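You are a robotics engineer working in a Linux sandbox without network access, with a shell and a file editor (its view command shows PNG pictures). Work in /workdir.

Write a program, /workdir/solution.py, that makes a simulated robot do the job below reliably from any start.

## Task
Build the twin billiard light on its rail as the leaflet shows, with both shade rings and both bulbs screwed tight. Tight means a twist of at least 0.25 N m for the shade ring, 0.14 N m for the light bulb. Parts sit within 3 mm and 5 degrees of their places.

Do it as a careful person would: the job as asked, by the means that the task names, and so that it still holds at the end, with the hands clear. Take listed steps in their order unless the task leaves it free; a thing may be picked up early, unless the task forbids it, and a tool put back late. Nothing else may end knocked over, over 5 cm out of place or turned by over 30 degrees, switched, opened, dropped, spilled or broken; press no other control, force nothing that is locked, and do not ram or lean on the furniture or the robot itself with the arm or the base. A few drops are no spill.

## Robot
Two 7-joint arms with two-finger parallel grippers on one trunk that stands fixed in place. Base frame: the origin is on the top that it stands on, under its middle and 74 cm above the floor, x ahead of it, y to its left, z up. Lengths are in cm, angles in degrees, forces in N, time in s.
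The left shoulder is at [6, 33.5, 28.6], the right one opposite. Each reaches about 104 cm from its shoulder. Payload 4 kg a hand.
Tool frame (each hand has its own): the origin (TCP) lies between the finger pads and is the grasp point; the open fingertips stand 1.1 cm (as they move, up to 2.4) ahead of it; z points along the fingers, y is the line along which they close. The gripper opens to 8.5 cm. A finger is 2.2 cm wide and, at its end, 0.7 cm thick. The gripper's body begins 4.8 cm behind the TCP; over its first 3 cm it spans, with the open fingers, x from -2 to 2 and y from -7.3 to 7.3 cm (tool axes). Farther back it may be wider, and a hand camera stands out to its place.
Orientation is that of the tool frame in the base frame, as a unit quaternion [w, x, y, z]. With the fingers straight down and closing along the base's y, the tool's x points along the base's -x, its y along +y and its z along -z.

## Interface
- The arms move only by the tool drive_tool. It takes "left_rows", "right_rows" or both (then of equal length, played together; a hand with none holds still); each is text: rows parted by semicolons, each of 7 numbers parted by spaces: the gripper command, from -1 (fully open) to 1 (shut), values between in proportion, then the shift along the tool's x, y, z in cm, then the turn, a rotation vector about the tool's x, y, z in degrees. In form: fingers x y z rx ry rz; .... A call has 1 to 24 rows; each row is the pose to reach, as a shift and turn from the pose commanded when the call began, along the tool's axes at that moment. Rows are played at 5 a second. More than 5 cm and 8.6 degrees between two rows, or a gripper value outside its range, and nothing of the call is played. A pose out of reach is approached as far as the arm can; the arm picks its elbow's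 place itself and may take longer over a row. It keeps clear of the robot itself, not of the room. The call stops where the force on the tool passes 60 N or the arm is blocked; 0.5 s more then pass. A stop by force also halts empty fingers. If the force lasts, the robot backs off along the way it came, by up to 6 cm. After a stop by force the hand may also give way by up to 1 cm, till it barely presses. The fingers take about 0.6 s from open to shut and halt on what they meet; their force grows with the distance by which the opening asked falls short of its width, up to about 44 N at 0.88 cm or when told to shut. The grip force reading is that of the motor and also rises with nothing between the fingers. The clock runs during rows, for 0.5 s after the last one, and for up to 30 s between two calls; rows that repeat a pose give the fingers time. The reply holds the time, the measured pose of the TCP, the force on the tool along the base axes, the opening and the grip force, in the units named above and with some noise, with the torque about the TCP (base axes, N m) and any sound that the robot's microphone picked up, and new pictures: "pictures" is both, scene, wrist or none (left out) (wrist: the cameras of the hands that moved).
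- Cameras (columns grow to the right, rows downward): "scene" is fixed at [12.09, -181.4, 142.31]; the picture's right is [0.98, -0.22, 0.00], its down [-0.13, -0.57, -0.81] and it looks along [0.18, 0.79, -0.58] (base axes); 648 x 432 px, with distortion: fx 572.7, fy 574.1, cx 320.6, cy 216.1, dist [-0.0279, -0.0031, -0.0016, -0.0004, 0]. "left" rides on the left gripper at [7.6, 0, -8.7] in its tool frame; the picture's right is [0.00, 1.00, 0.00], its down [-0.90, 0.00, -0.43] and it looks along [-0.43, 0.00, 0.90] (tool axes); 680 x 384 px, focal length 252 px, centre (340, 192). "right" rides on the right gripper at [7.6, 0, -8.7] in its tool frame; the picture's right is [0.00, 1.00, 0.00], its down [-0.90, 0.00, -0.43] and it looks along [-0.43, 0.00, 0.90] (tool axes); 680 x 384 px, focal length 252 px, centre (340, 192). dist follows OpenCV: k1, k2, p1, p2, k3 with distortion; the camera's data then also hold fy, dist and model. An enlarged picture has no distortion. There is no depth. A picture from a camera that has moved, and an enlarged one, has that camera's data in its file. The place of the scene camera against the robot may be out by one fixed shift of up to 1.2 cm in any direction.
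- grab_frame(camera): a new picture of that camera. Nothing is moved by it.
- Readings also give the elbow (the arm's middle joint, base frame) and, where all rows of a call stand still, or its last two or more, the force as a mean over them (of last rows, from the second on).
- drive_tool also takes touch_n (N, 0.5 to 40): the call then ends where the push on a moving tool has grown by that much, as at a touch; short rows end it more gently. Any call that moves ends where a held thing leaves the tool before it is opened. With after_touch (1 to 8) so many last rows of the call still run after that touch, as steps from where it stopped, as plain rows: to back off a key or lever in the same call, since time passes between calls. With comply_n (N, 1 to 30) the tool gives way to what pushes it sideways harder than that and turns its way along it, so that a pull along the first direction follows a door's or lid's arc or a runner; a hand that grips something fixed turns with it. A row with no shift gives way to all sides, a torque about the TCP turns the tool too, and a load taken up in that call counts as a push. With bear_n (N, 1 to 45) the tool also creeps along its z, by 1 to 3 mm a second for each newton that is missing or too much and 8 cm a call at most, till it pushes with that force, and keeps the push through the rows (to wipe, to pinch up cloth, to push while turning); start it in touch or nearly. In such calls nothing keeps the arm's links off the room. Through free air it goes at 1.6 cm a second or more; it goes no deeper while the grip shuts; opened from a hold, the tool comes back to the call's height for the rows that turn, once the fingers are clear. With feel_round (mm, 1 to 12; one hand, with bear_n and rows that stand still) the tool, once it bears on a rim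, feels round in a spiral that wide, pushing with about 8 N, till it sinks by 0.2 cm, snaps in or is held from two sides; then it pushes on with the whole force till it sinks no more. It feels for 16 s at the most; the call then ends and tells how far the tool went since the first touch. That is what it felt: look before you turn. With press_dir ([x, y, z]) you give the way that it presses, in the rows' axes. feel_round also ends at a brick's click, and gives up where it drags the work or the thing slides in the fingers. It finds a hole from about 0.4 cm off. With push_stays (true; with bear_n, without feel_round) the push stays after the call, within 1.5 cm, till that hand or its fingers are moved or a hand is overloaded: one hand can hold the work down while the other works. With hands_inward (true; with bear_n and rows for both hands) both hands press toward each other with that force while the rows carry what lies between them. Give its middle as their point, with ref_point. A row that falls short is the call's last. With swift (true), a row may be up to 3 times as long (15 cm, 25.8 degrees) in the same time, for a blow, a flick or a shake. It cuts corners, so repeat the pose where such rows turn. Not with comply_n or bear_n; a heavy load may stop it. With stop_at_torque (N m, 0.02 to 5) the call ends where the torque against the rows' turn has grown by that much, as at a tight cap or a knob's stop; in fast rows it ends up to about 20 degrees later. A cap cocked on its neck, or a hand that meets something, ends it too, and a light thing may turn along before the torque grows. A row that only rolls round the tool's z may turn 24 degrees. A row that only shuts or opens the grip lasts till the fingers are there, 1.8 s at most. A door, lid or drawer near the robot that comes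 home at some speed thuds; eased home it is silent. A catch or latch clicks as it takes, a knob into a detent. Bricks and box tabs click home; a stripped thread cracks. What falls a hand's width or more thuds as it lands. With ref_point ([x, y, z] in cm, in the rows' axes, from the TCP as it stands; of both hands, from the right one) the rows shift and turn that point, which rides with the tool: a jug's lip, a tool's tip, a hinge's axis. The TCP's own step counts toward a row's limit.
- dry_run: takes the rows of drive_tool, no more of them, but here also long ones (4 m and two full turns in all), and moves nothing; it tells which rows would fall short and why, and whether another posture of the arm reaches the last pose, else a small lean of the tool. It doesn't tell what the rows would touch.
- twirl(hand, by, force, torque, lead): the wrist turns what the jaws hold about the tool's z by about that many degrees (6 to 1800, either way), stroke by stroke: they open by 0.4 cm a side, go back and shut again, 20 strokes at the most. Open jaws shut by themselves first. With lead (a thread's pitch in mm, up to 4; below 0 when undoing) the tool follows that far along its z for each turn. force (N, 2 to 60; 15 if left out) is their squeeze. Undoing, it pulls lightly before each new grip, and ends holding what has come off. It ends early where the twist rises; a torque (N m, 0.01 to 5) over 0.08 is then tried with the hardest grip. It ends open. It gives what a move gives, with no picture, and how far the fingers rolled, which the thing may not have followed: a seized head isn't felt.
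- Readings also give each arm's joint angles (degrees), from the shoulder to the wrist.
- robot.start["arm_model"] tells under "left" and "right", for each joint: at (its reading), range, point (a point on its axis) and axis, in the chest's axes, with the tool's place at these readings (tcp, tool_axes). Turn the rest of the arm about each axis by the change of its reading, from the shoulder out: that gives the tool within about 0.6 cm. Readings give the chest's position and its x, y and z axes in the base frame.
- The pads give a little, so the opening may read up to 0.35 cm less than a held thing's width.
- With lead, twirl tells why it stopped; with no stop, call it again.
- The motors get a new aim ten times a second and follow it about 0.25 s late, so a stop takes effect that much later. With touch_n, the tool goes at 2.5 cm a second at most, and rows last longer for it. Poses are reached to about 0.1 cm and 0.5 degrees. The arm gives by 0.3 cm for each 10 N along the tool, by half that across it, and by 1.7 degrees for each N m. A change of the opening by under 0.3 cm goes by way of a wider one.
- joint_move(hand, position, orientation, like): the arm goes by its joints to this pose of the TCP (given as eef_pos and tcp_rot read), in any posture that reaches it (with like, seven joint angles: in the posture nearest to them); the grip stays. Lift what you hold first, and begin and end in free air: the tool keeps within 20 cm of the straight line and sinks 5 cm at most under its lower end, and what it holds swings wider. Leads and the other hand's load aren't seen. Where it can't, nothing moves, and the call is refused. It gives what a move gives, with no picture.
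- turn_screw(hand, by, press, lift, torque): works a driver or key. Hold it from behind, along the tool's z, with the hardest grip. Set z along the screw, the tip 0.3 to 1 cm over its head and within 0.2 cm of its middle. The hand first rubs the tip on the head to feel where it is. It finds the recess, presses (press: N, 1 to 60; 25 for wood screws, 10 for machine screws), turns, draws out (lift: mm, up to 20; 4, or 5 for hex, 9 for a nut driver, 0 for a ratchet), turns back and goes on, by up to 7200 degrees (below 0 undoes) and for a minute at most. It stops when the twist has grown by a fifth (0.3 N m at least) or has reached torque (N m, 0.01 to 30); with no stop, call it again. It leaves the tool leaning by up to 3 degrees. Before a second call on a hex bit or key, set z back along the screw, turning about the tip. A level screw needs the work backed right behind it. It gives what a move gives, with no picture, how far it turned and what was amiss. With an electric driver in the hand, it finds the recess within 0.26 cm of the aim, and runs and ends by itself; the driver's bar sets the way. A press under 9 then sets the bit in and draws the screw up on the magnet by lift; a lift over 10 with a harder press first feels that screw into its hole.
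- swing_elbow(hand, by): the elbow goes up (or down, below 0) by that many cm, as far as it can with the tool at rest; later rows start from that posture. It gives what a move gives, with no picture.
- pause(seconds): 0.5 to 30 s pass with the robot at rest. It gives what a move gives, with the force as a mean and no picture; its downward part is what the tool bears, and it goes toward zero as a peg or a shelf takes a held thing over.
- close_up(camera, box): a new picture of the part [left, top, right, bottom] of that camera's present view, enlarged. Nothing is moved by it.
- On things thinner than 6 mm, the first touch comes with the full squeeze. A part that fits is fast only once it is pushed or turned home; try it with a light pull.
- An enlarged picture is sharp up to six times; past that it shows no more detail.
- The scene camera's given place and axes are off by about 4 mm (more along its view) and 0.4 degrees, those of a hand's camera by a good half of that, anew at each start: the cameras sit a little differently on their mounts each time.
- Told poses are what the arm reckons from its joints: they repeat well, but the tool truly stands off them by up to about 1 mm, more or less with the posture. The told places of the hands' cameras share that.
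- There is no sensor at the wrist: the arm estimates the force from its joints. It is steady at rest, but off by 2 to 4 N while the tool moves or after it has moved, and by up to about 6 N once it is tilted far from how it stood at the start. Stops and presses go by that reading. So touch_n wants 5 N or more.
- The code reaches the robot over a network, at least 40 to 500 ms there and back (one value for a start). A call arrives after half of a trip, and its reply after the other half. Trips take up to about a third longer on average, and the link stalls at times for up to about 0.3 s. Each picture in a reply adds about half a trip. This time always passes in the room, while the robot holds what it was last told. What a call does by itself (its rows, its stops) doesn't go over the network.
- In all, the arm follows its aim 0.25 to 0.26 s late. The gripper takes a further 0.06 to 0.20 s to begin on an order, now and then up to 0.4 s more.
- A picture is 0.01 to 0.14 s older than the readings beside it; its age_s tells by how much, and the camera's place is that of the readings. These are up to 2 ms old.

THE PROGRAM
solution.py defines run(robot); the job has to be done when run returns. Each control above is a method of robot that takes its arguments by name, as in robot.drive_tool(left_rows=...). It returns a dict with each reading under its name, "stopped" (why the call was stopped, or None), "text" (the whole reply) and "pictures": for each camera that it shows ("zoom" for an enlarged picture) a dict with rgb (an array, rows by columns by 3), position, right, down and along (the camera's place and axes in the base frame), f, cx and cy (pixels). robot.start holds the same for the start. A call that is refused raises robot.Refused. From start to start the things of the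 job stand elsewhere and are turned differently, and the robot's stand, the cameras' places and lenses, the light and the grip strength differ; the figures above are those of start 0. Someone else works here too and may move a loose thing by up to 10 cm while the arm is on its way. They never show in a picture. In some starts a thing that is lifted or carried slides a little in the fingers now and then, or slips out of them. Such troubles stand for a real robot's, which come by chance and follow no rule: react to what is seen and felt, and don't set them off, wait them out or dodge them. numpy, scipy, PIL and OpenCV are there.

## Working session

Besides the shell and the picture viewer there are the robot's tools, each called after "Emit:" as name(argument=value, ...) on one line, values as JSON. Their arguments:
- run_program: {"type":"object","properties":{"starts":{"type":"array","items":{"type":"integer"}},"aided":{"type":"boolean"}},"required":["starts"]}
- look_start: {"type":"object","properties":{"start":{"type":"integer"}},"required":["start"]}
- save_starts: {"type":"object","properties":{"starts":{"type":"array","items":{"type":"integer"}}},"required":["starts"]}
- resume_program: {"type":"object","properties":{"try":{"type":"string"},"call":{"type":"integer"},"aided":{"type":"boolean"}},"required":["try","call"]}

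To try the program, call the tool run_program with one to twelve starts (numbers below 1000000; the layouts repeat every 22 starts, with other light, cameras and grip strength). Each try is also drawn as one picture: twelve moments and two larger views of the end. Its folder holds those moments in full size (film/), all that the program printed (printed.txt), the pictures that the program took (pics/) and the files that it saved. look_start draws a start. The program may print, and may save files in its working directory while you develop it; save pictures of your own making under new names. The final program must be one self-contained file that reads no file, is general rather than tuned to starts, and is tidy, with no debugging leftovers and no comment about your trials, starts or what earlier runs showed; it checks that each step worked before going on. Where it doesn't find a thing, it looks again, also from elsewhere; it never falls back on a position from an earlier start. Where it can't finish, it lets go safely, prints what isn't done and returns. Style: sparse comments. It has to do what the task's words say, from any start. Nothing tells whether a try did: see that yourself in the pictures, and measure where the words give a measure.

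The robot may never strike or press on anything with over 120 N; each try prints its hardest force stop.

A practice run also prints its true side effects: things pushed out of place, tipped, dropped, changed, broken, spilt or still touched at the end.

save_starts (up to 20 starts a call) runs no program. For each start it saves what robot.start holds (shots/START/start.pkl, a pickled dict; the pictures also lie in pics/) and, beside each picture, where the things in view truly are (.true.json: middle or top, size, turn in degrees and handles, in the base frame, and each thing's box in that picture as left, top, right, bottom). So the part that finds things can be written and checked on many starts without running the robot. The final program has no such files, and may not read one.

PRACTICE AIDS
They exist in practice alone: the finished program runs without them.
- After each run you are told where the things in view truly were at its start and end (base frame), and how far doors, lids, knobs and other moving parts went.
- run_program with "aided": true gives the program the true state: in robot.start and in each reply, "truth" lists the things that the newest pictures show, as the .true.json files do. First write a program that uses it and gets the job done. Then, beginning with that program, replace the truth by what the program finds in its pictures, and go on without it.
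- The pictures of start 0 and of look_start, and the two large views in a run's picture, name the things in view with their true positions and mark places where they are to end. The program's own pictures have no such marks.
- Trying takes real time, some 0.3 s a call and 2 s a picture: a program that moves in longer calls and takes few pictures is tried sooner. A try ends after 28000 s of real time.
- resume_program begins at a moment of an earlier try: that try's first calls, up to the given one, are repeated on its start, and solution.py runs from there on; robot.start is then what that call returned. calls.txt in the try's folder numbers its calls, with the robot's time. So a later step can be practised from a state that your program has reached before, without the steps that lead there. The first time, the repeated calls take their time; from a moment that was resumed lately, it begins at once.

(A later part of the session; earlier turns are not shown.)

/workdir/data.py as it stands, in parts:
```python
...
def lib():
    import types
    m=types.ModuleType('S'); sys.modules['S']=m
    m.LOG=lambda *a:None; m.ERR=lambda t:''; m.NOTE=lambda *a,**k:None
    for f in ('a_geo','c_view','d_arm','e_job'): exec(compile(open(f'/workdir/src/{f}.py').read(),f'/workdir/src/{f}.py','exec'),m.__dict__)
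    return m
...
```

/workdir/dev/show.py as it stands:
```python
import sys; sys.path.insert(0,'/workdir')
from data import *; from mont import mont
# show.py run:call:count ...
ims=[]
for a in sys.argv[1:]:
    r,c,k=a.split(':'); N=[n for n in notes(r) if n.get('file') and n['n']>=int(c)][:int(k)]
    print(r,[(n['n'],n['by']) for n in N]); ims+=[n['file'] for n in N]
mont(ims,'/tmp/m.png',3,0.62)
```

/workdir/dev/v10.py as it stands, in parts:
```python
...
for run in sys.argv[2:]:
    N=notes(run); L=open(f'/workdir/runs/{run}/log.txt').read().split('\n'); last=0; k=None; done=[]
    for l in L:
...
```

Emit:
run_program(starts=[22,23,24,25,26,27,28,29,30,31,32,33], aided=true)

```text
start 22: the program ran to its end; ended at 2740 s after 1018 calls; force stops 0; side effects: none; picture: runs/031_start22/film.png
truly, at the start (base frame, cm): ribbed lamp collar middle [49.1, -17.3, 3.6], turned 135.0 degrees; shade gasket middle [42.8, -23.7, 4.4], turned 135.0 degrees; lamp shade middle [21.6, -20.2, 4.7], turned 135.0 degrees; brass washer middle [36.4, -30.1, 4.3], turned 135.0 degrees; ribbed lamp collar middle [68.2, 1.8, 3.6], turned 135.0 degrees; shade gasket middle [74.6, 8.1, 4.4], turned 135.0 degrees; lamp shade middle [71.1, 29.3, 4.7], turned 135.0 degrees; brass washer middle [81.0, 14.5, 4.3], turned 135.0 degrees; shade ring middle [30.1, -36.4, 2.4], turned 135.0 degrees; light bulb middle [55.9, -10.6, 6.0], turned 135.0 degrees; shade ring middle [87.3, 20.9, 2.4], turned 135.0 degrees; light bulb middle [61.5, -4.9, 6.0], turned 135.0 degrees; billiard light leaflet middle [27.5, 29.8, 13.3], turned 43.0 degrees; light rail middle [46.7, 4.2, 6.2], turned 45.0 degrees; lamp work board middle [50.6, 0.4, 2.3], turned 45.0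 degrees
truly, at the end (base frame, cm): ribbed lamp collar middle [37.9, -4.6, 6.6], turned 135.0 degrees; lamp shade middle [37.9, -4.7, 12.0], turned 132.0 degrees; brass washer middle [37.8, -4.6, 9.3], turned 165.0 degrees; ribbed lamp collar middle [55.6, 13.0, 6.6], turned 120.0 degrees; lamp shade middle [55.6, 13.0, 12.0], turned 135.0 degrees; brass washer middle [55.6, 13.1, 9.3], turned 132.0 degrees; shade ring middle [37.8, -4.6, 10.2], turned 157.0 degrees; light bulb middle [37.8, -4.6, 13.2], turned 150.0 degrees; shade ring middle [55.5, 13.1, 10.2], turned 134.0 degrees; light bulb middle [55.5, 13.1, 13.2], turned 135.0 degrees; billiard light leaflet middle [27.5, 29.8, 13.3], turned 43.0 degrees; teal t-shirt middle [43.8, 67.7, 3.5], its own corners (two of the hem, then the upper outer ends) [[46.4, 73.7, 0.1], [46.1, 66.8, 0.1], [35.6, 61.0, 0.1], [39.4, 68.8, 0.1]], the middle of its top edge [41.2, 68.1, 7.7], 17% lying open
Looking again: the right arm stopped: stopped in row 5 (right hand): the held thing left the tool; the commanded pose is now the measured one
Looking again: forgotten
Looking again: forgotten
Looking again: forgotten
Looking again: forgotten
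The light is built; both rings and both bulbs are tight.

start 23: the program ran to its end; ended at 3528 s after 1202 calls; force stops 0; side effects: none; picture: runs/031_start23/film.png
truly, at the start (base frame, cm): ribbed lamp collar middle [49.1, -17.3, 3.6], turned 135.0 degrees; shade gasket middle [42.8, -23.7, 4.4], turned 135.0 degrees; lamp shade middle [21.6, -20.2, 4.7], turned 135.0 degrees; brass washer middle [36.4, -30.1, 4.3], turned 135.0 degrees; ribbed lamp collar middle [68.2, 1.8, 3.6], turned 135.0 degrees; shade gasket middle [74.6, 8.1, 4.4], turned 135.0 degrees; lamp shade middle [71.1, 29.3, 4.7], turned 135.0 degrees; brass washer middle [81.0, 14.5, 4.3], turned 135.0 degrees; shade ring middle [30.1, -36.4, 2.4], turned 135.0 degrees; light bulb middle [55.9, -10.6, 6.0], turned 135.0 degrees; shade ring middle [87.3, 20.9, 2.4], turned 135.0 degrees; light bulb middle [61.5, -5.0, 6.0], turned 135.0 degrees; billiard light leaflet middle [36.9, 33.2, 13.3], turned 41.0 degrees; light rail middle [46.7, 4.2, 6.2], turned 45.0 degrees; lamp work board middle [50.6, 0.4, 2.3], turned 45.0 degrees
truly, at the end (base frame, cm): ribbed lamp collar middle [37.8, -4.5, 6.6], turned 150.0 degrees; lamp shade middle [37.8, -4.5, 12.0], turned 133.0 degrees; brass washer middle [37.8, -4.5, 9.3], turned 151.0 degrees; ribbed lamp collar middle [55.5, 13.1, 6.6], turned 120.0 degrees; lamp shade middle [55.5, 13.0, 12.0], turned 137.0 degrees; brass washer middle [55.5, 13.1, 9.3], turned 133.0 degrees; shade ring middle [37.8, -4.6, 10.2], turned 148.0 degrees; light bulb middle [37.8, -4.6, 13.2], turned 150.0 degrees; shade ring middle [55.5, 13.1, 10.2], turned 133.0 degrees; light bulb middle [61.5, -5.0, 6.0], turned 135.0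 degrees; billiard light leaflet middle [38.6, 29.8, 13.3], turned 38.0 degrees; light rail middle [46.7, 4.2, 6.2], turned 45.0 degrees; lamp work board middle [50.6, 0.3, 2.3], turned 45.0 degrees
Looking again: the gasket has left the fingers
Looking again: forgotten
Looking again: forgotten
Looking again: forgotten
Looking again: forgotten
Looking again: the left arm stopped: it fell short
Looking again: the left arm stopped: it fell short
Looking again: the left arm stopped: it fell short
Looking again: the left arm stopped: it fell short
Looking again: the left arm stopped: it fell short
Looking again: the left arm stopped: it fell short
Looking again: the left arm stopped: it fell short
Looking again: the left arm stopped: it fell short
Looking again: the left arm stopped: it fell short
Looking again: the left arm stopped: it fell short
Giving up: the bulb doesn't come to sit right
The hand stays short of its rest: the left arm stopped: it fell short
Not fitted: bulb

start 24: the program ran to its end; ended at 2917 s after 996 calls; force stops 0; side effects: none; picture: runs/031_start24/film.png
truly, at the start (base frame, cm): ribbed lamp collar middle [49.1, -17.3, 3.6], turned 135.0 degrees; shade gasket middle [42.8, -23.7, 4.4], turned 135.0 degrees; lamp shade middle [21.6, -20.2, 4.7], turned 135.0 degrees; brass washer middle [36.4, -30.1, 4.3], turned 135.0 degrees; ribbed lamp collar middle [68.2, 1.8, 3.6], turned 135.0 degrees; shade gasket middle [74.6, 8.1, 4.4], turned 135.0 degrees; lamp shade middle [71.1, 29.3, 4.7], turned 135.0 degrees; brass washer middle [81.0, 14.5, 4.3], turned 135.0 degrees; shade ring middle [30.1, -36.4, 2.4], turned 135.0 degrees; light bulb middle [55.9, -10.6, 6.0], turned 135.0 degrees; shade ring middle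 [87.3, 20.9, 2.4], turned 135.0 degrees; light bulb middle [61.5, -5.0, 6.0], turned 135.0 degrees; billiard light leaflet middle [24.3, 17.2, 13.3], turned 49.0 degrees; light rail middle [46.7, 4.2, 6.2], turned 45.0 degrees; lamp work board middle [50.6, 0.4, 2.3], turned 45.0 degrees
truly, at the end (base frame, cm): ribbed lamp collar middle [37.9, -4.6, 6.6], turned 149.0 degrees; lamp shade middle [37.9, -4.7, 12.0], turned 133.0 degrees; brass washer middle [37.9, -4.6, 9.3], turned 167.0 degrees; ribbed lamp collar middle [55.5, 13.1, 6.6], turned 120.0 degrees; lamp shade middle [55.6, 13.0, 12.0], turned 136.0 degrees; brass washer middle [55.5, 13.0, 9.3], turned 134.0 degrees; shade ring middle [37.9, -4.6, 10.2], turned 151.0 degrees; light bulb middle [37.9, -4.6, 13.2], turned 150.0 degrees; shade ring middle [55.5, 13.1, 10.2], turned 141.0 degrees; light bulb middle [55.5, 13.1, 13.2], turned 136.0 degrees; teal t-shirt middle [43.8, 67.7, 3.5], its own corners (two of the hem, then the upper outer ends) [[46.4, 73.7, 0.1], [46.1, 66.8, 0.1], [35.6, 61.0, 0.1], [39.4, 68.8, 0.1]], the middle of its top edge [41.2, 68.1, 7.7], 17% lying open
Looking again: forgotten
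Looking again: forgotten
Looking again: forgotten
Looking again: forgotten
The light is built; both rings and both bulbs are tight.

start 25: the program ran to its end; ended at 2921 s after 1048 calls; force stops 0; side effects: none; picture: runs/031_start25/film.png
truly, at the start (base frame, cm): ribbed lamp collar middle [49.1, -17.3, 3.6], turned 135.0 degrees; shade gasket middle [42.8, -23.7, 4.4], turned 135.0 degrees; lamp shade middle [21.6, -20.2, 4.7], turned 135.0 degrees; brass washer middle [36.4, -30.1, 4.3], turned 135.0 degrees; ribbed lamp collar middle [68.2, 1.8, 3.6], turned 135.0 degrees; shade gasket middle [74.6, 8.1, 4.4], turned 135.0 degrees; lamp shade middle [71.1, 29.3, 4.7], turned 135.0 degrees; brass washer middle [81.0, 14.5, 4.3], turned 135.0 degrees; shade ring middle [30.1, -36.4, 2.4], turned 135.0 degrees; light bulb middle [55.9, -10.6, 6.0], turned 135.0 degrees; shade ring middle [87.3, 20.9, 2.4], turned 135.0 degrees; light bulb middle [61.5, -5.0, 6.0], turned 135.0 degrees; light rail middle [46.7, 4.2, 6.2], turned 45.0 degrees; lamp work board middle [50.6, 0.4, 2.3], turned 45.0 degrees; billiard light leaflet middle [34.3, 32.9, 13.3], turned 43.0 degrees
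truly, at the end (base frame, cm): ribbed lamp collar middle [37.9, -4.5, 6.6], turned 150.0 degrees; lamp shade middle [37.8, -4.6, 12.0], turned 133.0 degrees; brass washer middle [37.9, -4.6, 9.3], turned 166.0 degrees; ribbed lamp collar middle [55.6, 13.1, 6.6], turned 120.0 degrees; lamp shade middle [55.6, 13.2, 12.0], turned 136.0 degrees; brass washer middle [55.5, 13.2, 9.3], turned 122.0 degrees; shade ring middle [37.8, -4.6, 10.2], turned 144.0 degrees; light bulb middle [37.8, -4.6, 13.2], turned 150.0 degrees; shade ring middle [55.5, 13.1, 10.2], turned 131.0 degrees; light bulb middle [55.5, 13.1, 13.2], turned 135.0 degrees; billiard light leaflet middle [34.3, 32.9, 13.3], turned 43.0 degrees; teal t-shirt middle [43.8, 67.7, 3.5], its own corners (two of the hem, then the upper outer ends) [[46.4, 73.7, 0.1], [46.1, 66.8, 0.1], [35.6, 61.0, 0.1], [39.4, 68.8, 0.1]], the middle of its top edge [41.2, 68.1, 7.7], 17% lying open
Looking again: the left arm stopped: stopped in row 1 (left hand): the held thing left the tool; the commanded pose is now the measured one
Looking again: forgotten
Looking again: forgotten
Looking again: the ring isn't where it was
Looking again: forgotten
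Looking again: forgotten
The light is built; both rings and both bulbs are tight.

start 26: the program ran to its end; ended at 3134 s after 1001 calls; force stops 0; side effects: none; picture: runs/031_start26/film.png
truly, at the start (base frame, cm): ribbed lamp collar middle [49.1, -17.3, 3.6], turned 135.0 degrees; shade gasket middle [42.8, -23.7, 4.4], turned 135.0 degrees; lamp shade middle [21.6, -20.2, 4.7], turned 135.0 degrees; brass washer middle [36.4, -30.1, 4.3], turned 135.0 degrees; ribbed lamp collar middle [68.2, 1.8, 3.6], turned 135.0 degrees; shade gasket middle [74.6, 8.1, 4.4], turned 135.0 degrees; lamp shade middle [71.1, 29.3, 4.7], turned 135.0 degrees; brass washer middle [81.0, 14.5, 4.3], turned 135.0 degrees; shade ring middle [30.1, -36.4, 2.4], turned 135.0 degrees; light bulb middle [55.9, -10.6, 6.0], turned 135.0 degrees; shade ring middle [87.3, 20.9, 2.4], turned 135.0 degrees; light bulb middle [61.5, -4.9, 6.0], turned 135.0 degrees; light rail middle [46.7, 4.2, 6.2], turned 45.0 degrees; billiard light leaflet middle [29.0, 28.3, 13.3], turned 41.0 degrees; lamp work board middle [50.6, 0.4, 2.3], turned 45.0 degrees
truly, at the end (base frame, cm): ribbed lamp collar middle [37.9, -4.5, 6.6], turned 135.0 degrees; lamp shade middle [37.8, -4.6, 12.0], turned 132.0 degrees; brass washer middle [37.9, -4.5, 9.3], turned 168.0 degrees; ribbed lamp collar middle [55.6, 13.1, 6.6], turned 120.0 degrees; lamp shade middle [55.5, 13.1, 12.0], turned 137.0 degrees; brass washer middle [55.5, 13.2, 9.3], turned 137.0 degrees; shade ring middle [37.8, -4.5, 10.2], turned 146.0 degrees; light bulb middle [37.8, -4.5, 13.2], turned 150.0 degrees; shade ring middle [55.5, 13.1, 10.2], turned 122.0 degrees; light bulb middle [55.5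, 13.1, 13.2], turned 135.0 degrees; billiard light leaflet middle [29.0, 28.3, 13.3], turned 41.0 degrees; teal t-shirt middle [43.8, 67.7, 3.5], its own corners (two of the hem, then the upper outer ends) [[46.4, 73.7, 0.1], [46.1, 66.8, 0.1], [35.6, 61.0, 0.1], [39.4, 68.8, 0.1]], the middle of its top edge [41.2, 68.1, 7.7], 17% lying open
Looking again: forgotten
Looking again: forgotten
Looking again: forgotten
Looking again: forgotten
The light is built; both rings and both bulbs are tight.

start 27: the simulator could not run this start; take another

start 28: the program ran to its end; ended at 3090 s after 982 calls; force stops 0; side effects: none; picture: runs/031_start28/film.png
truly, at the start (base frame, cm): ribbed lamp collar middle [49.1, -17.3, 3.6], turned 135.0 degrees; shade gasket middle [42.8, -23.7, 4.4], turned 135.0 degrees; lamp shade middle [21.6, -20.2, 4.7], turned 135.0 degrees; brass washer middle [36.4, -30.1, 4.3], turned 135.0 degrees; ribbed lamp collar middle [68.2, 1.8, 3.6], turned 135.0 degrees; shade gasket middle [74.6, 8.1, 4.4], turned 135.0 degrees; lamp shade middle [71.1, 29.3, 4.7], turned 135.0 degrees; brass washer middle [81.0, 14.5, 4.3], turned 135.0 degrees; shade ring middle [30.1, -36.4, 2.4], turned 135.0 degrees; light bulb middle [55.9, -10.6, 6.0], turned 135.0 degrees; shade ring middle [87.3, 20.9, 2.4], turned 135.0 degrees; light bulb middle [61.5, -5.0, 6.0], turned 135.0 degrees; light rail middle [46.7, 4.2, 6.2], turned 45.0 degrees; billiard light leaflet middle [24.9, 24.8, 13.3], turned 46.0 degrees; lamp work board middle [50.6, 0.4, 2.3], turned 45.0 degrees
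truly, at the end (base frame, cm): ribbed lamp collar middle [37.8, -4.5, 6.6], turned 134.0 degrees; lamp shade middle [37.9, -4.7, 12.0], turned 133.0 degrees; brass washer middle [37.9, -4.6, 9.3], turned 152.0 degrees; ribbed lamp collar middle [55.6, 13.1, 6.6], turned 120.0 degrees; lamp shade middle [55.5, 13.1, 12.0], turned 137.0 degrees; brass washer middle [55.5, 13.1, 9.3], turned 133.0 degrees; shade ring middle [37.8, -4.6, 10.2], turned 164.0 degrees; light bulb middle [37.8, -4.6, 13.2], turned 150.0 degrees; shade ring middle [55.5, 13.1, 10.2], turned 87.0 degrees; light bulb middle [55.5, 13.1, 13.2], turned 135.0 degrees; billiard light leaflet middle [24.9, 24.8, 13.3], turned 46.0 degrees; teal t-shirt middle [43.8, 67.7, 3.5], its own corners (two of the hem, then the upper outer ends) [[46.4, 73.7, 0.1], [46.1, 66.8, 0.1], [35.6, 61.0, 0.1], [39.4, 68.8, 0.1]], the middle of its top edge [41.2, 68.1, 7.7], 17% lying open
Looking again: forgotten
Looking again: forgotten
Looking again: forgotten
Looking again: forgotten
The light is built; both rings and both bulbs are tight.

start 29: the program ran to its end; ended at 2802 s after 984 calls; force stops 0; side effects: none; picture: runs/031_start29/film.png
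truly, at the start (base frame, cm): ribbed lamp collar middle [49.1, -17.3, 3.6], turned 135.0 degrees; shade gasket middle [42.8, -23.7, 4.4], turned 135.0 degrees; lamp shade middle [21.6, -20.2, 4.7], turned 135.0 degrees; brass washer middle [36.4, -30.1, 4.3], turned 135.0 degrees; ribbed lamp collar middle [68.2, 1.8, 3.6], turned 135.0 degrees; shade gasket middle [74.6, 8.1, 4.4], turned 135.0 degrees; lamp shade middle [71.1, 29.3, 4.7], turned 135.0 degrees; brass washer middle [81.0, 14.5, 4.3], turned 135.0 degrees; shade ring middle [30.1, -36.4, 2.4], turned 135.0 degrees; light bulb middle [55.9, -10.6, 6.0], turned 135.0 degrees; shade ring middle [87.3, 20.9, 2.4], turned 135.0 degrees; light bulb middle [61.5, -5.0, 6.0], turned 135.0 degrees; light rail middle [46.7, 4.2, 6.2], turned 45.0 degrees; billiard light leaflet middle [22.8, 22.9, 13.3], turned 45.0 degrees; lamp work board middle [50.6, 0.4, 2.3], turned 45.0 degrees
truly, at the end (base frame, cm): ribbed lamp collar middle [37.9, -4.5, 6.6], turned 134.0 degrees; lamp shade middle [37.8, -4.5, 12.0], turned 133.0 degrees; brass washer middle [37.9, -4.6, 9.3], turned 166.0 degrees; ribbed lamp collar middle [55.6, 13.1, 6.6], turned 121.0 degrees; lamp shade middle [55.5, 13.1, 12.0], turned 136.0 degrees; brass washer middle [55.5, 13.0, 9.3], turned 149.0 degrees; shade ring middle [37.8, -4.5, 10.2], turned 168.0 degrees; light bulb middle [37.8, -4.5, 13.2], turned 150.0 degrees; shade ring middle [55.5, 13.1, 10.2], turned 138.0 degrees; light bulb middle [55.5, 13.1, 13.2], turned 135.0 degrees; billiard light leaflet middle [26.6, 25.9, 13.3], turned 46.0 degrees; teal t-shirt middle [43.8, 67.7, 3.5], its own corners (two of the hem, then the upper outer ends) [[46.4, 73.7, 0.1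], [46.1, 66.8, 0.1], [35.6, 61.0, 0.1], [39.4, 68.8, 0.1]], the middle of its top edge [41.2, 68.1, 7.7], 17% lying open
Looking again: the collar isn't where it was
Looking again: forgotten
Looking again: forgotten
Looking again: forgotten
Looking again: forgotten
The light is built; both rings and both bulbs are tight.

start 30: the program ran to its end; ended at 3241 s after 1023 calls; force stops 0; side effects: none; picture: runs/031_start30/film.png
truly, at the start (base frame, cm): ribbed lamp collar middle [49.1, -17.3, 3.6], turned 135.0 degrees; shade gasket middle [42.8, -23.7, 4.4], turned 135.0 degrees; lamp shade middle [21.6, -20.2, 4.7], turned 135.0 degrees; brass washer middle [36.4, -30.1, 4.3], turned 135.0 degrees; ribbed lamp collar middle [68.2, 1.8, 3.6], turned 135.0 degrees; shade gasket middle [74.6, 8.1, 4.4], turned 135.0 degrees; lamp shade middle [71.1, 29.3, 4.7], turned 135.0 degrees; brass washer middle [81.0, 14.5, 4.3], turned 135.0 degrees; shade ring middle [30.1, -36.4, 2.4], turned 135.0 degrees; light bulb middle [55.9, -10.6, 6.0], turned 135.0 degrees; shade ring middle [87.3, 20.9, 2.4], turned 135.0 degrees; light bulb middle [61.5, -5.0, 6.0], turned 135.0 degrees; light rail middle [46.7, 4.2, 6.2], turned 45.0 degrees; lamp work board middle [50.6, 0.4, 2.3], turned 45.0 degrees; billiard light leaflet middle [25.0, 22.5, 13.3], turned 34.0 degrees
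truly, at the end (base frame, cm): ribbed lamp collar middle [37.8, -4.6, 6.6], turned 149.0 degrees; lamp shade middle [37.9, -4.5, 12.0], turned 132.0 degrees; brass washer middle [37.9, -4.5, 9.3], turned 167.0 degrees; ribbed lamp collar middle [55.5, 13.1, 6.6], turned 120.0 degrees; lamp shade middle [55.6, 13.1, 12.0], turned 136.0 degrees; brass washer middle [55.6, 13.2, 9.3], turned 134.0 degrees; shade ring middle [37.8, -4.6, 10.2], turned 149.0 degrees; light bulb middle [37.8, -4.6, 13.2], turned 150.0 degrees; shade ring middle [55.5, 13.1, 10.2], turned 88.0 degrees; light bulb middle [55.5, 13.1, 13.2], turned 135.0 degrees; billiard light leaflet middle [25.0, 22.5, 13.3], turned 34.0 degrees; teal t-shirt middle [43.8, 67.7, 3.5], its own corners (two of the hem, then the upper outer ends) [[46.4, 73.7, 0.1], [46.1, 66.8, 0.1], [35.6, 61.0, 0.1], [39.4, 68.8, 0.1]], the middle of its top edge [41.2, 68.1, 7.7], 17% lying open
Looking again: forgotten
Looking again: forgotten
Looking again: forgotten
Looking again: forgotten
The light is built; both rings and both bulbs are tight.

start 31: the program ran to its end; ended at 3042 s after 993 calls; force stops 0; side effects: none; picture: runs/031_start31/film.png
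truly, at the start (base frame, cm): ribbed lamp collar middle [49.1, -17.3, 3.6], turned 135.0 degrees; shade gasket middle [42.8, -23.7, 4.4], turned 135.0 degrees; lamp shade middle [21.6, -20.2, 4.7], turned 135.0 degrees; brass washer middle [36.4, -30.1, 4.3], turned 135.0 degrees; ribbed lamp collar middle [68.2, 1.8, 3.6], turned 135.0 degrees; shade gasket middle [74.6, 8.1, 4.4], turned 135.0 degrees; lamp shade middle [71.1, 29.3, 4.7], turned 135.0 degrees; brass washer middle [81.0, 14.5, 4.3], turned 135.0 degrees; shade ring middle [30.1, -36.4, 2.4], turned 135.0 degrees; light bulb middle [55.9, -10.6, 6.0], turned 135.0 degrees; shade ring middle [87.3, 20.9, 2.4], turned 135.0 degrees; light bulb middle [61.5, -4.9, 6.0], turned 135.0 degrees; billiard light leaflet middle [30.7, 28.6, 13.3], turned 56.0 degrees; light rail middle [46.7, 4.2, 6.2], turned 45.0 degrees; lamp work board middle [50.6, 0.4, 2.3], turned 45.0 degrees
truly, at the end (base frame, cm): ribbed lamp collar middle [37.9, -4.5, 6.6], turned 146.0 degrees; lamp shade middle [37.8, -4.6, 12.0], turned 131.0 degrees; brass washer middle [37.9, -4.6, 9.3], turned 167.0 degrees; ribbed lamp collar middle [55.6, 13.1, 6.6], turned 121.0 degrees; lamp shade middle [55.6, 13.1, 12.0], turned 139.0 degrees; brass washer middle [55.6, 13.1, 9.3], turned 133.0 degrees; shade ring middle [37.8, -4.6, 10.2], turned 146.0 degrees; light bulb middle [37.8, -4.6, 13.2], turned 135.0 degrees; shade ring middle [55.5, 13.1, 10.2], turned 91.0 degrees; light bulb middle [55.5, 13.1, 13.2], turned 133.0 degrees; billiard light leaflet middle [30.7, 28.6, 13.3], turned 56.0 degrees; teal t-shirt middle [43.8, 67.7, 3.5], its own corners (two of the hem, then the upper outer ends) [[46.4, 73.7, 0.1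], [46.1, 66.8, 0.1], [35.6, 61.0, 0.1], [39.4, 68.8, 0.1]], the middle of its top edge [41.2, 68.1, 7.7], 17% lying open
Looking again: forgotten
Looking again: forgotten
Looking again: forgotten
Looking again: forgotten
The light is built; both rings and both bulbs are tight.

start 32: the program ran to its end; ended at 1322 s after 592 calls; force stops 1, the hardest at 76 N; side effects: light rail tipped; picture: runs/031_start32/film.png
truly, at the start (base frame, cm): ribbed lamp collar middle [49.1, -17.3, 3.6], turned 135.0 degrees; shade gasket middle [42.8, -23.7, 4.4], turned 135.0 degrees; lamp shade middle [21.6, -20.2, 4.7], turned 135.0 degrees; brass washer middle [36.4, -30.1, 4.3], turned 135.0 degrees; ribbed lamp collar middle [68.2, 1.8, 3.6], turned 135.0 degrees; shade gasket middle [74.6, 8.1, 4.4], turned 135.0 degrees; lamp shade middle [71.1, 29.3, 4.7], turned 135.0 degrees; brass washer middle [81.0, 14.5, 4.3], turned 135.0 degrees; shade ring middle [30.1, -36.4, 2.4], turned 135.0 degrees; light bulb middle [55.9, -10.6, 6.0], turned 135.0 degrees; shade ring middle [87.3, 20.9, 2.4], turned 135.0 degrees; light bulb middle [61.5, -5.0, 6.0], turned 135.0 degrees; billiard light leaflet middle [31.4, 25.9, 13.3], turned 48.0 degrees; light rail middle [46.7, 4.2, 6.2], turned 45.0 degrees; lamp work board middle [50.6, 0.4, 2.3], turned 45.0 degrees
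truly, at the end (base frame, cm): ribbed lamp collar middle [32.3, -3.1, 9.8], turned 132.0 degrees; shade gasket middle [35.8, -6.8, 9.4], turned 139.0 degrees; lamp shade middle [21.6, -20.2, 4.7], turned 135.0 degrees; brass washer middle [36.4, -30.1, 4.3], turned 135.0 degrees; ribbed lamp collar middle [51.4, 15.3, 7.2], turned 118.0 degrees; shade gasket middle [74.6, 8.1, 4.4], turned 135.0 degrees; lamp shade middle [71.1, 29.3, 4.7], turned 135.0 degrees; brass washer middle [81.0, 14.5, 4.3], turned 135.0 degrees; shade ring middle [30.1, -36.4, 2.4], turned 135.0 degrees; light bulb middle [55.9, -10.6, 6.0], turned 135.0 degrees; shade ring middle [87.3, 20.9, 2.4], turned 135.0 degrees; light bulb middle [61.5, -5.0, 6.0], turned 135.0 degrees; billiard light leaflet middle [31.4, 25.9, 13.3], turned 48.0 degrees; teal t-shirt middle [43.8, 67.7, 3.5], its own corners (two of the hem, then the upper outer ends) [[46.4, 73.7, 0.1], [46.1, 66.8, 0.1], [35.6, 61.0, 0.1], [39.4, 68.8, 0.1]], the middle of its top edge [41.2, 68.1, 7.7], 17% lying open
Looking again: the right arm stopped: stopped in row 9 (right hand): the force on the tool passed its limit at 76 N (the readings are from after the stop); the commanded pose is now the measured one
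Looking again: the gasket lies where no hand can take it
Giving up: the gasket is nowhere to be seen
Not fitted: gasket, gasket, shade, shade, washer, washer, ring, ring, bulb, bulb

start 33: the program ran to its end; ended at 2992 s after 1024 calls; force stops 0; side effects: none; picture: runs/031_start33/film.png
truly, at the start (base frame, cm): ribbed lamp collar middle [49.1, -17.3, 3.6], turned 135.0 degrees; shade gasket middle [42.8, -23.7, 4.4], turned 135.0 degrees; lamp shade middle [21.6, -20.2, 4.7], turned 135.0 degrees; brass washer middle [36.4, -30.1, 4.3], turned 135.0 degrees; ribbed lamp collar middle [68.2, 1.8, 3.6], turned 135.0 degrees; shade gasket middle [74.6, 8.1, 4.4], turned 135.0 degrees; lamp shade middle [71.1, 29.3, 4.7], turned 135.0 degrees; brass washer middle [81.0, 14.5, 4.3], turned 135.0 degrees; shade ring middle [30.1, -36.4, 2.4], turned 135.0 degrees; light bulb middle [55.9, -10.6, 6.0], turned 135.0 degrees; shade ring middle [87.3, 20.9, 2.4], turned 135.0 degrees; light bulb middle [61.5, -4.9, 6.0], turned 135.0 degrees; billiard light leaflet middle [32.1, 29.2, 13.3], turned 32.0 degrees; light rail middle [46.7, 4.2, 6.2], turned 45.0 degrees; lamp work board middle [50.6, 0.4, 2.3], turned 45.0 degrees
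truly, at the end (base frame, cm): ribbed lamp collar middle [37.7, -4.6, 6.6], turned 95.0 degrees; lamp shade middle [37.6, -4.5, 12.0], turned 134.0 degrees; brass washer middle [37.7, -4.6, 9.3], turned 152.0 degrees; ribbed lamp collar middle [55.5, 13.1, 6.6], turned 120.0 degrees; lamp shade middle [55.4, 13.1, 12.0], turned 136.0 degrees; brass washer middle [55.4, 13.1, 9.3], turned 137.0 degrees; shade ring middle [37.7, -4.5, 10.2], turned 149.0 degrees; light bulb middle [37.7, -4.5, 13.2], turned 150.0 degrees; shade ring middle [55.4, 13.1, 10.2], turned 86.0 degrees; light bulb middle [55.4, 13.1, 13.2], turned 135.0 degrees; billiard light leaflet middle [32.1, 29.2, 13.3], turned 32.0 degrees; teal t-shirt middle [43.8, 67.7, 3.5], its own corners (two of the hem, then the upper outer ends) [[46.4, 73.7, 0.1], [46.1, 66.8, 0.1], [35.6, 61.0, 0.1], [39.4, 68.8, 0.1]], the middle of its top edge [41.2, 68.1, 7.7], 17% lying open
Looking again: the collar isn't where it was
Looking again: the collar has left the fingers
Looking again: forgotten
Looking again: forgotten
Looking again: forgotten
Looking again: forgotten
The light is built; both rings and both bulbs are tight.
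```

```bash
cd /workdir; W=260 ./lg 031_start32 'passed its limit' 32 8
```

```text
 162 t255 r [37.86 -4.73 15.11] q [20 30 -32 103 19 53 37] F [0 0 0] g 4.39 0.1 
 163 t256 r [37.78 -4.76 14.19] q [20 31 -31 104 20 51 36] F [0 0 0] g 4.39 0.1 
 164 t257 r [37.91 -4.66 14.2 ] q [20 31 -31 104 20 50 36] F [0 0 0] g 4.39 0.0 
 165 t258 r [37.8 -4.74 14.11] q [20 31 -31 104 20 51 37] F [0 0 0] g 4.39 0.0 
 166 t261 r [37.97 -4.73 11.43] q [22 33 -29 106 22 46 34] F [2 -2 6] g 4.49 1.7 ('gasket', (38.3, -4.5, 10.3), 33)
 167 t262 r [37.7 -4.7 13.87] q [20 31 -31 104 20 50 37] F [0 0 -1] g 4.39 0.1 ('gasket', (38.3, -4.5, 10.3), 32)
 168 t266 r [37.88 -4.7 15.21] q [29 27 -17 103 10 50 -9] F [0 0 -2] g 6.53 0.0 
socket [0.01 0.04 -0. ] 0.8
inspect gasket [0.14 -0.1 0.07] 0.76 askew [0.3 0.06 1.63] 32 0.93 0.16 TRUE [38.3 -4.5 10.3] tilt 32
FIT 170 gasket 0
 171 t270 r [37.86 -4.7 15.05] q [20 30 -30 103 19 52 37] F [1 1 0] g 4.39 0.0 
 172 t271 r [37.82 -4.73 14.22] q [21 31 -30 104 19 51 37] F [0 0 0] g 4.39 0.1 
 173 t272 r [37.82 -4.61 14.11] q [21 31 -30 104 19 50 36] F [1 -1 -1] g 4.39 0.1 
 174 t273 r [37.92 -4.71 14.2 ] q [20 31 -30 103 19 51 37] F [0 0 0] g 4.39 0.0 
 175 t277 r [37.97 -4.63 11.46] q [22 33 -28 106 22 46 34] F [2 0 8] g 4.51 2.1 ('gasket', (38.4, -4.5, 10.3), 33)
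 176 t278 r [37.69 -4.74 13.8 ] q [21 31 -30 104 19 50 37] F [1 0 -2] g 4.39 0.0 ('collar', (37.8, -4.6, 6.6), 0)
 177 t281 r [37.9 -4.58 15.19] q [30 28 -16 103 9 51 -9] F [1 0 -1] g 6.53 0.1 
socket [-0. -0.01 -0. ] 0.79
inspect gasket [0.08 -0.2 -0.42] 0.75 askew [0.32 0.04 1.56] 31 0.94 0.157 TRUE [38.3 -4.5 10.3] tilt 33
FIT 179 gasket 0
choose gasket right 25.2 [38.16 -4.64 10.1 ] yaw 7 z [-0.58 -0.07 -0.81] 5.8 True [31. 53. 0. 74. -14. 87. -19.]
 180 t286 r [39.86 -4.47 14.52] q [26 52 -10 67 -8 94 -25] F [-1 1 1] g 6.91 0.0 
confirm gasket [0.19 0.02 0.12] 0.85 1.0 ERR [0.17 -0.11 0.09] tilt 29/33
 183 t288 r [40.1 -4.39 12.56] q [26 54 -10 67 -8 92 -25] F [0 0 0] g 6.91 0.1 
confirm gasket [-0.09 0.02 0.01] 0.86 1.0 ERR [0.09 -0.09 0.1 ] tilt 34/33
 185 t290 r [38.24 -4.66 10.29] q [26 53 -10 74 -8 86 -24] F [0 2 1] g 6.91 0.0 
confirm gasket [-0.11 -0.03 -0.08] 0.91 0.9375 ERR [-0.02 -0.12 0.01] tilt 33/33
 187 t292 r [38.19 -4.65 10.09] q [26 54 -10 74 -8 86 -25] F [0 1 1] g 6.91 0.0 
 188 t292 r [38.19 -4.62 10.21] q [26 54 -10 73 -8 86 -25] F [0 1 0] g 6.91 0.0 
 189 t294 r [38.08 -4.6 10.18] q [26 54 -10 73 -8 86 -25] F [0 1 0] g 6.91 0.1 
 190 t295 r [38.17 -4.61 10.19] q [26 54 -10 73 -8 86 -24] F [-1 0 3] g 5.76 28.3 ('gasket', (38.2, -4.6, 10.4), 33)
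 191 t296 r [38.06 -4.63 13.52] q [26 50 -10 73 -8 89 -25] F [0 1 0] g 5.71 27.6 ('collar', (37.8, -4.7, 9.9), 1) ('gasket', (37.6, -4.7, 12.1), 1) IN [0.45 0.01 1.43]
 192 t298 r [44.58 -9.14 14.24] q [26 34 -6 92 1 61 -25] F [1 2 1] g 5.04 2.5 STOP row 9 (right hand): the force on the tool passed its limit at 76 N (the readings are from after the stop) ('collar', (41.1, -8.8, 11.6), 20) ('gasket', (44.7, -9.1, 13.1), 57) (
TROUBLE the right arm stopped: row 9 (right hand): the force on the tool passed its limit at 76 N (the readings are from after the stop)
 193 t301 r [38.19 -4.57 13.16] q [26 51 -10 73 -8 89 -25] F [0 2 1] g 1.15 28.6 ('collar', (32.6, -3.3, 10.0), 66) ('gasket', (36.8, -6.9, 10.9), 47) ('collar', (51.6, 15.2, 7.3), 54) IN [-0.06 2.16 2.79]
 194 t302 r [38.25 -4.62 12.45] q [26 51 -10 73 -8 88 -24] F [-1 1 3] g 1.15 28.4 STOP row 4 (right hand): the force on the tool changed by as much as was asked; the commanded pose now lies on the row's line, as far along as the tool got ('collar', (32.8, -3.4
 195 t304 r [38.15 -4.6 12.51] q [26 51 -10 73 -8 88 -24] F [-1 2 1] g 6.91 0.0 ('collar', (32.3, -3.1, 9.8), 68) ('gasket', (35.8, -6.8, 9.4), 55) ('collar', (51.4, 15.3, 7.2), 56)
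 196 t305 r [39.89 -4.39 14.92] q [26 51 -10 68 -8 93 -25] F [0 0 0] g 6.91 0.1 
 197 t307 r [39.89 -4.36 17.94] q [26 49 -10 66 -8 97 -26] F [-1 2 1] g 6.91 0.1 
 198 t312 r [34.75 -0.53 24.6 ] q [60 22 6 92 8 69 -105] F [0 0 -1] g 0.79 0.1 
 200 t318 r [36.25 4.58 22.89] q [52 50 -20 55 26 107 21] F [-1 -1 -2] g 0.79 0.0 
```

```bash
cd /workdir && W=220 ./lg 031_start32 'FIT 161' 26 2;  python dev/show.py 031_start32:146:12
```

```text
 137 t225 r [46.64 -17.85 4.25] q [13 39 -11 108 12 33 -1] F [0 0 0] g 2.21 0.1 
 138 t226 r [46.61 -17.81 4.12] q [13 39 -11 108 12 33 -1] F [-1 0 1] g 2.21 0.1 STOP row 6 (right hand): the force on the tool changed by as much as was asked; the commanded pose now lies on the row's line, as far along
 139 t227 r [46.76 -17.85 4.13] q [13 40 -10 108 12 34 -1] F [-1 0 3] g 2.21 0.3 
 140 t228 r [46.78 -17.85 4.15] q [13 39 -11 108 12 34 -1] F [0 0 3] g 1.03 29.4 ('gasket', (45.7, -15.8, 2.0), 0)
 141 t230 r [46.74 -17.82 7.09] q [12 36 -12 107 11 38 0] F [0 -1 -2] g 1.03 29.5 ('gasket', (45.6, -15.8, 4.9), 0) IN [0.01 -2.32 2.19]
held gasket [0.16 -0.13 -0.05] 0.83 0.1 slid [-0.21 -0.06 -0.67] 0.85 5.9 0.031 ERR [-0.01 -0.04 -0.04] tilt 0/0
 143 t233 r [36.44 -9.2 16.55] q [30 21 -16 110 16 50 -11] F [1 0 -2] g 1.03 28.3 ('gasket', (35.0, -7.7, 14.1), 6) IN [0.03 -2.33 2.22]
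socket [0.02 0.01 -0. ] 0.89
 145 t235 r [39.61 -6.01 15.6 ] q [32 27 -16 104 16 51 -11] F [-1 -1 -1] g 1.03 28.5 ('gasket', (38.2, -4.5, 13.2), 6) IN [0.04 -2.29 2.18]
 146 t236 r [39.62 -5.98 15.72] q [32 27 -15 103 17 52 -11] F [0 0 -1] g 1.03 28.9 ('gasket', (38.2, -4.5, 13.3), 6) IN [0.03 -2.29 2.19]
 147 t237 r [39.57 -5.99 15.66] q [32 27 -15 103 17 52 -11] F [0 0 -1] g 1.03 28.4 ('gasket', (38.1, -4.5, 13.2), 6) IN [0.01 -2.34 2.23]
held gasket [0.05 0.01 0.12] 0.8 0.3 slid [0.33 0.08 0.68] 0.94 4.4 0.021 ERR [-0.23 -0.13 -0.53] tilt 0/6
 149 t239 r [39.48 -6.01 14.47] q [32 28 -15 105 18 48 -12] F [0 0 -1] g 1.03 28.6 ('gasket', (38.1, -4.5, 12.0), 6) IN [0.05 -2.3 2.24]
 150 t240 r [39.62 -6.02 14.39] q [32 28 -15 105 17 49 -12] F [0 0 -1] g 1.03 28.6 ('gasket', (38.2, -4.5, 12.0), 6) IN [0.04 -2.31 2.17]
 151 t241 r [39.53 -6.02 14.41] q [32 28 -15 104 17 50 -12] F [-1 0 -2] g 1.03 28.7 
held gasket [-0.02 -0.04 -0.06] 0.81 0.3 slid [0.31 0.03 0.57] 0.93 5.3 -0.001 ERR [-0.29 -0.2 -0.64] tilt 0/6
 153 t243 r [39.54 -6.03 14.41] q [32 28 -15 105 17 49 -12] F [0 0 -1] g 1.03 28.9 
 154 t244 r [39.56 -5.98 14.36] q [32 28 -15 105 17 49 -12] F [0 1 -2] g 1.03 28.5 
 155 t244 r [39.56 -5.98 14.5 ] q [32 28 -15 104 17 49 -11] F [0 0 -1] g 1.03 28.8 ('gasket', (38.1, -4.5, 12.1), 6) IN [-0.01 -2.31 2.18]
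 156 t246 r [39.61 -5.96 13.79] q [33 28 -15 105 18 48 -12] F [0 0 -1] g 1.03 28.2 ('gasket', (38.2, -4.4, 11.4), 6) IN [0.08 -2.34 2.16]
put gasket [37.91 -4.63 10.49]
 157 t247 r [39.61 -5.96 13.79] q [32 28 -15 105 18 48 -12] F [0 0 0] g 1.75 0.1 ('gasket', (38.2, -4.6, 10.2), 31)
 158 t248 r [39.61 -5.97 16.81] q [32 26 -16 103 16 53 -10] F [0 -1 -2] g 1.75 0.0 
 159 t250 r [37.88 -4.61 15.19] q [29 28 -17 103 10 51 -10] F [1 -1 -1] g 6.53 0.2 
socket [-0.02 -0.07 -0. ] 0.83
inspect gasket [0.06 -0.13 0.07] 0.76 askew [0.19 0.07 1.63] 33 0.94 0.158 TRUE [38.2 -4.6 10.2] tilt 31
FIT 161 gasket 0
 162 t255 r [37.86 -4.73 15.11] q [20 30 -32 103 19 53 37] F [0 0 0] g 4.39 0.1 
 163 t256 r [37.78 -4.76 14.19] q [20 31 -31 104 20 51 36] F [0 0 0] g 4.39 0.1 
031_start32 [(148, 'sight_held'), (152, 'sight_held'), (160, 'sight_socket'), (161, 'inspect'), (169, 'sight_socket'), (170, 'inspect'), (178, 'sight_socket'), (179, 'inspect'), (181, 'glance'), (182, 'confirm'), (184, 'confirm'), (186, 'confirm')]
```

View /tmp/m.png

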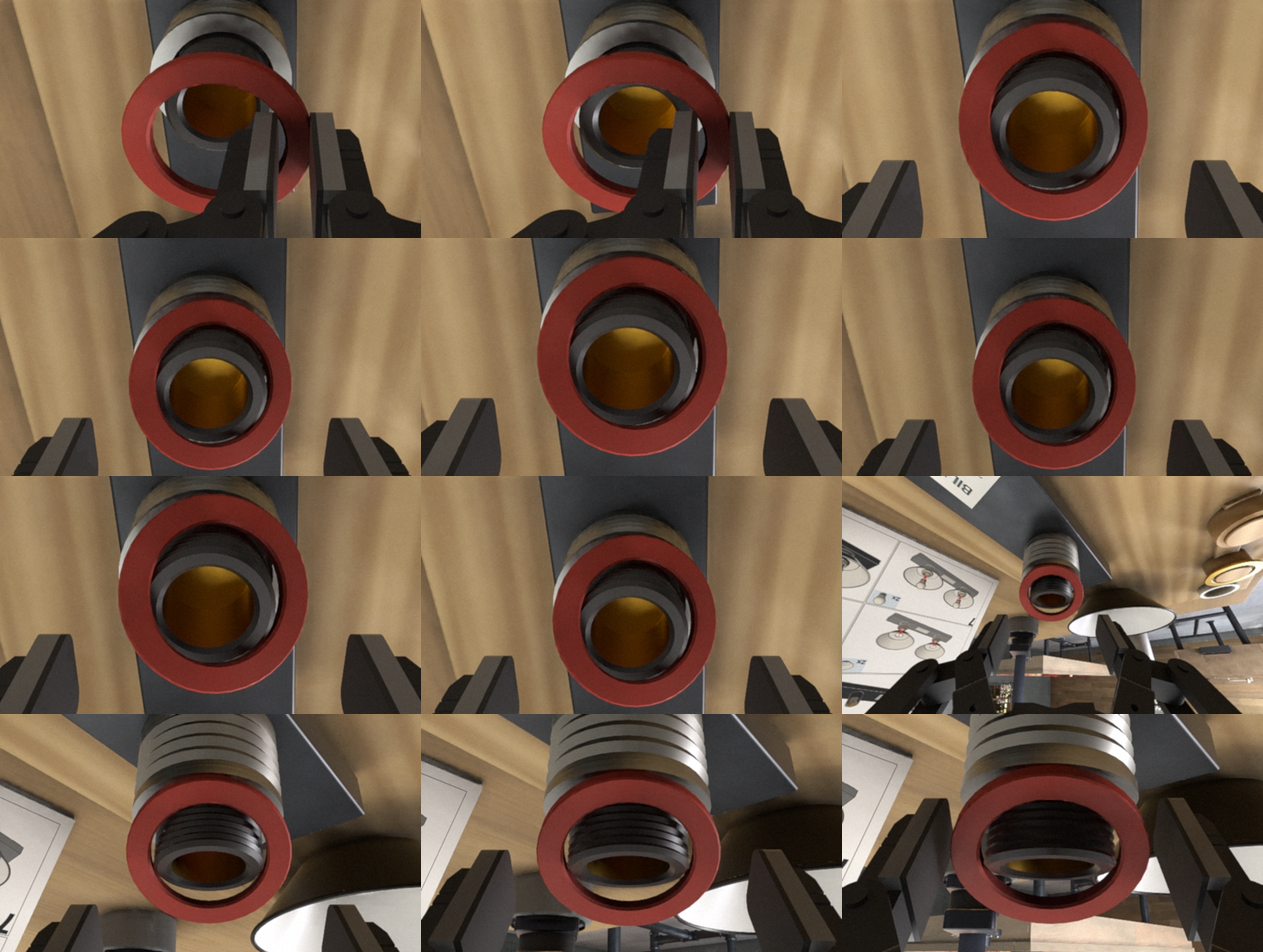

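```bash
cd /workdir; cat > dev/v14.py <<'EOF'
# offline: held gasket, variants of the fit against truth
import sys,re; sys.path.insert(0,'/workdir')
from data import *
S=lib()
for run in sys.argv[1:]:
    L=open(f'/workdir/runs/{run}/log.txt').read().split('\n')
    out=[];last=None
    for l in L:
        if l.startswith('held gasket'): last=l
        if l.startswith('put gasket'): out.append([re.sub(' +',' ',last.split('ERR')[-1]) if 'ERR' in last else last[-40:],re.sub(' +',' ',l)[-7:]])
        if l.startswith('inspect gasket') and out: out[-1].append(re.sub(' +',' ',l[-38:]))
    for o in out: print(run,o[0],o[1],'|',len(o)-2,o[2] if len(o)>3 else '')
EOF
python dev/v14.py $(cd runs; ls -d 027_* 031_* | grep -v start27)
```

```text
027_start11  [-0.08 -0.02 -0.12] tilt 0/0  10.6 ] | 2 94 0.123 TRUE [37.9 -4.6 10.1] tilt 14
027_start11  [-0.05 0.02 -0.04] tilt 0/0  10.63] | 1 
027_start12  [ 0.07 -0.04 0.06] tilt 0/1  10.8 ] | 1 
027_start12  [ 0.07 -0.09 -0.02] tilt 0/0  10.72] | 1 
027_start13  [ 0.02 -0.03 0.02] tilt 0/0  10.64] | 1 
027_start13  [0.02 0.08 0. ] tilt 0/0  10.67] | 1 
027_start14  [0.01 0.06 0.03] tilt 0/0  10.66] | 1 
027_start14  [-0.02 0.01 -0.04] tilt 0/2  10.64] | 1 
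027_start15  [-0.11 0.04 -0.05] tilt 0/0  10.56] | 1 
027_start15  [-0.11 0.08 -0.06] tilt 0/0  10.63] | 2 96 0.102 TRUE [55.5 13. 10. ] tilt 19
027_start16  [-0.06 -0.14 -0.02] tilt 0/1  10.6 ] | 2 92 0.096 TRUE [37.8 -4.6 10.1] tilt 13
027_start16  [ 0.02 0.09 -0.07] tilt 0/0  10.59] | 1 
027_start17  [-0.02 0.16 0.06] tilt 0/0  10.78] | 1 
027_start17  [-0.06 0.05 -0.04] tilt 1/1  10.59] | 2 .95 0.11 TRUE [55.5 13.1 9.9] tilt 17
027_start18  [-0. -0.07 0.07] tilt 0/0  10.68] | 1 
027_start18  [ 0.03 -0.04 -0.03] tilt 0/0  10.61] | 1 
027_start19  [ 0.04 0.12 -0.03] tilt 0/0  10.64] | 1 
027_start19  [-0.01 0.03 -0.03] tilt 0/0  10.66] | 1 
027_start20  [-0.12 -0.15 -0.02] tilt 0/2  10.61] | 2 .94 0.16 TRUE [37.9 -4.4 10.2] tilt 26
027_start20  [-0.05 0.03 0.08] tilt 0/0  10.72] | 1 
027_start21  [ 0.03 -0.05 0.1 ] tilt 0/0  10.74] | 1 
027_start21  [ 0.01 -0.01 -0.01] tilt 0/1  10.7 ] | 1 
027_start22  [-0.02 -0.08 0.02] tilt 0/1  10.68] | 1 
027_start22  [ 0. -0.04 0.02] tilt 0/0  10.7 ] | 1 
031_start22  [-0.08 -0.03 0.03] tilt 0/0  10.67] | 2 .155 ERR [-0.2 -0.47 -0.83] tilt 0/15
031_start22  [ 0.08 -0.14 0.03] tilt 0/0  10.74] | 1 
031_start23  [ 0.11 0.05 -0.08] tilt 0/2  10.62] | 1 
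031_start23  [-0.02 -0.04 -0.05] tilt 0/0  10.69] | 2 89 0.156 TRUE [55.5 13.2 10.2] tilt 19
031_start24  [ 0.02 -0.05 -0.03] tilt 0/0  10.69] | 1 
031_start24  [-0.05 -0.1 -0.07] tilt 0/0  10.59] | 1 
031_start25  [0.08 0.01 0.07] tilt 0/0  10.78] | 1 
031_start25  [ 0.01 0.04 -0.08] tilt 0/0  10.61] | 2 .94 0.12 TRUE [55.5 13.1 10. ] tilt 14
031_start26  [ 0.01 -0.04 -0.19] tilt 0/2  10.55] | 1 
031_start26  [0.15 0.04 0.06] tilt 0/0  10.7 ] | 1 
031_start28  [-0.1 0.01 -0.07] tilt 1/0  10.58] | 1 
031_start28  [-0.06 -0.07 -0.05] tilt 0/1  10.61] | 1 
031_start29  [-0.01 0.07 -0.11] tilt 0/0  10.56] | 1 
031_start29  [0.12 0.06 0. ] tilt 0/0  10.68] | 1 
031_start30  [ 0.12 -0.09 -0. ] tilt 0/0  10.71] | 1 
031_start30  [ 0.03 -0.05 0.07] tilt 0/0  10.7 ] | 2 91 0.139 TRUE [55.5 13.2 10.1] tilt 20
031_start31  [ 0.02 0.01 -0.04] tilt 0/0  10.71] | 2 0.11 ERR [-0.1 -0.02 -0.85] tilt 0/17
031_start31  [-0.13 -0.04 -0.01] tilt 0/1  10.69] | 1 
031_start32  [-0.29 -0.2 -0.64] tilt 0/6  10.49] | 3 94 0.158 TRUE [38.2 -4.6 10.2] tilt 31
031_start33  [-0.04 0.02 -0.06] tilt 0/0  10.66] | 1 
031_start33  [0.01 0.06 0.02] tilt 0/0  10.65] | 1 
```

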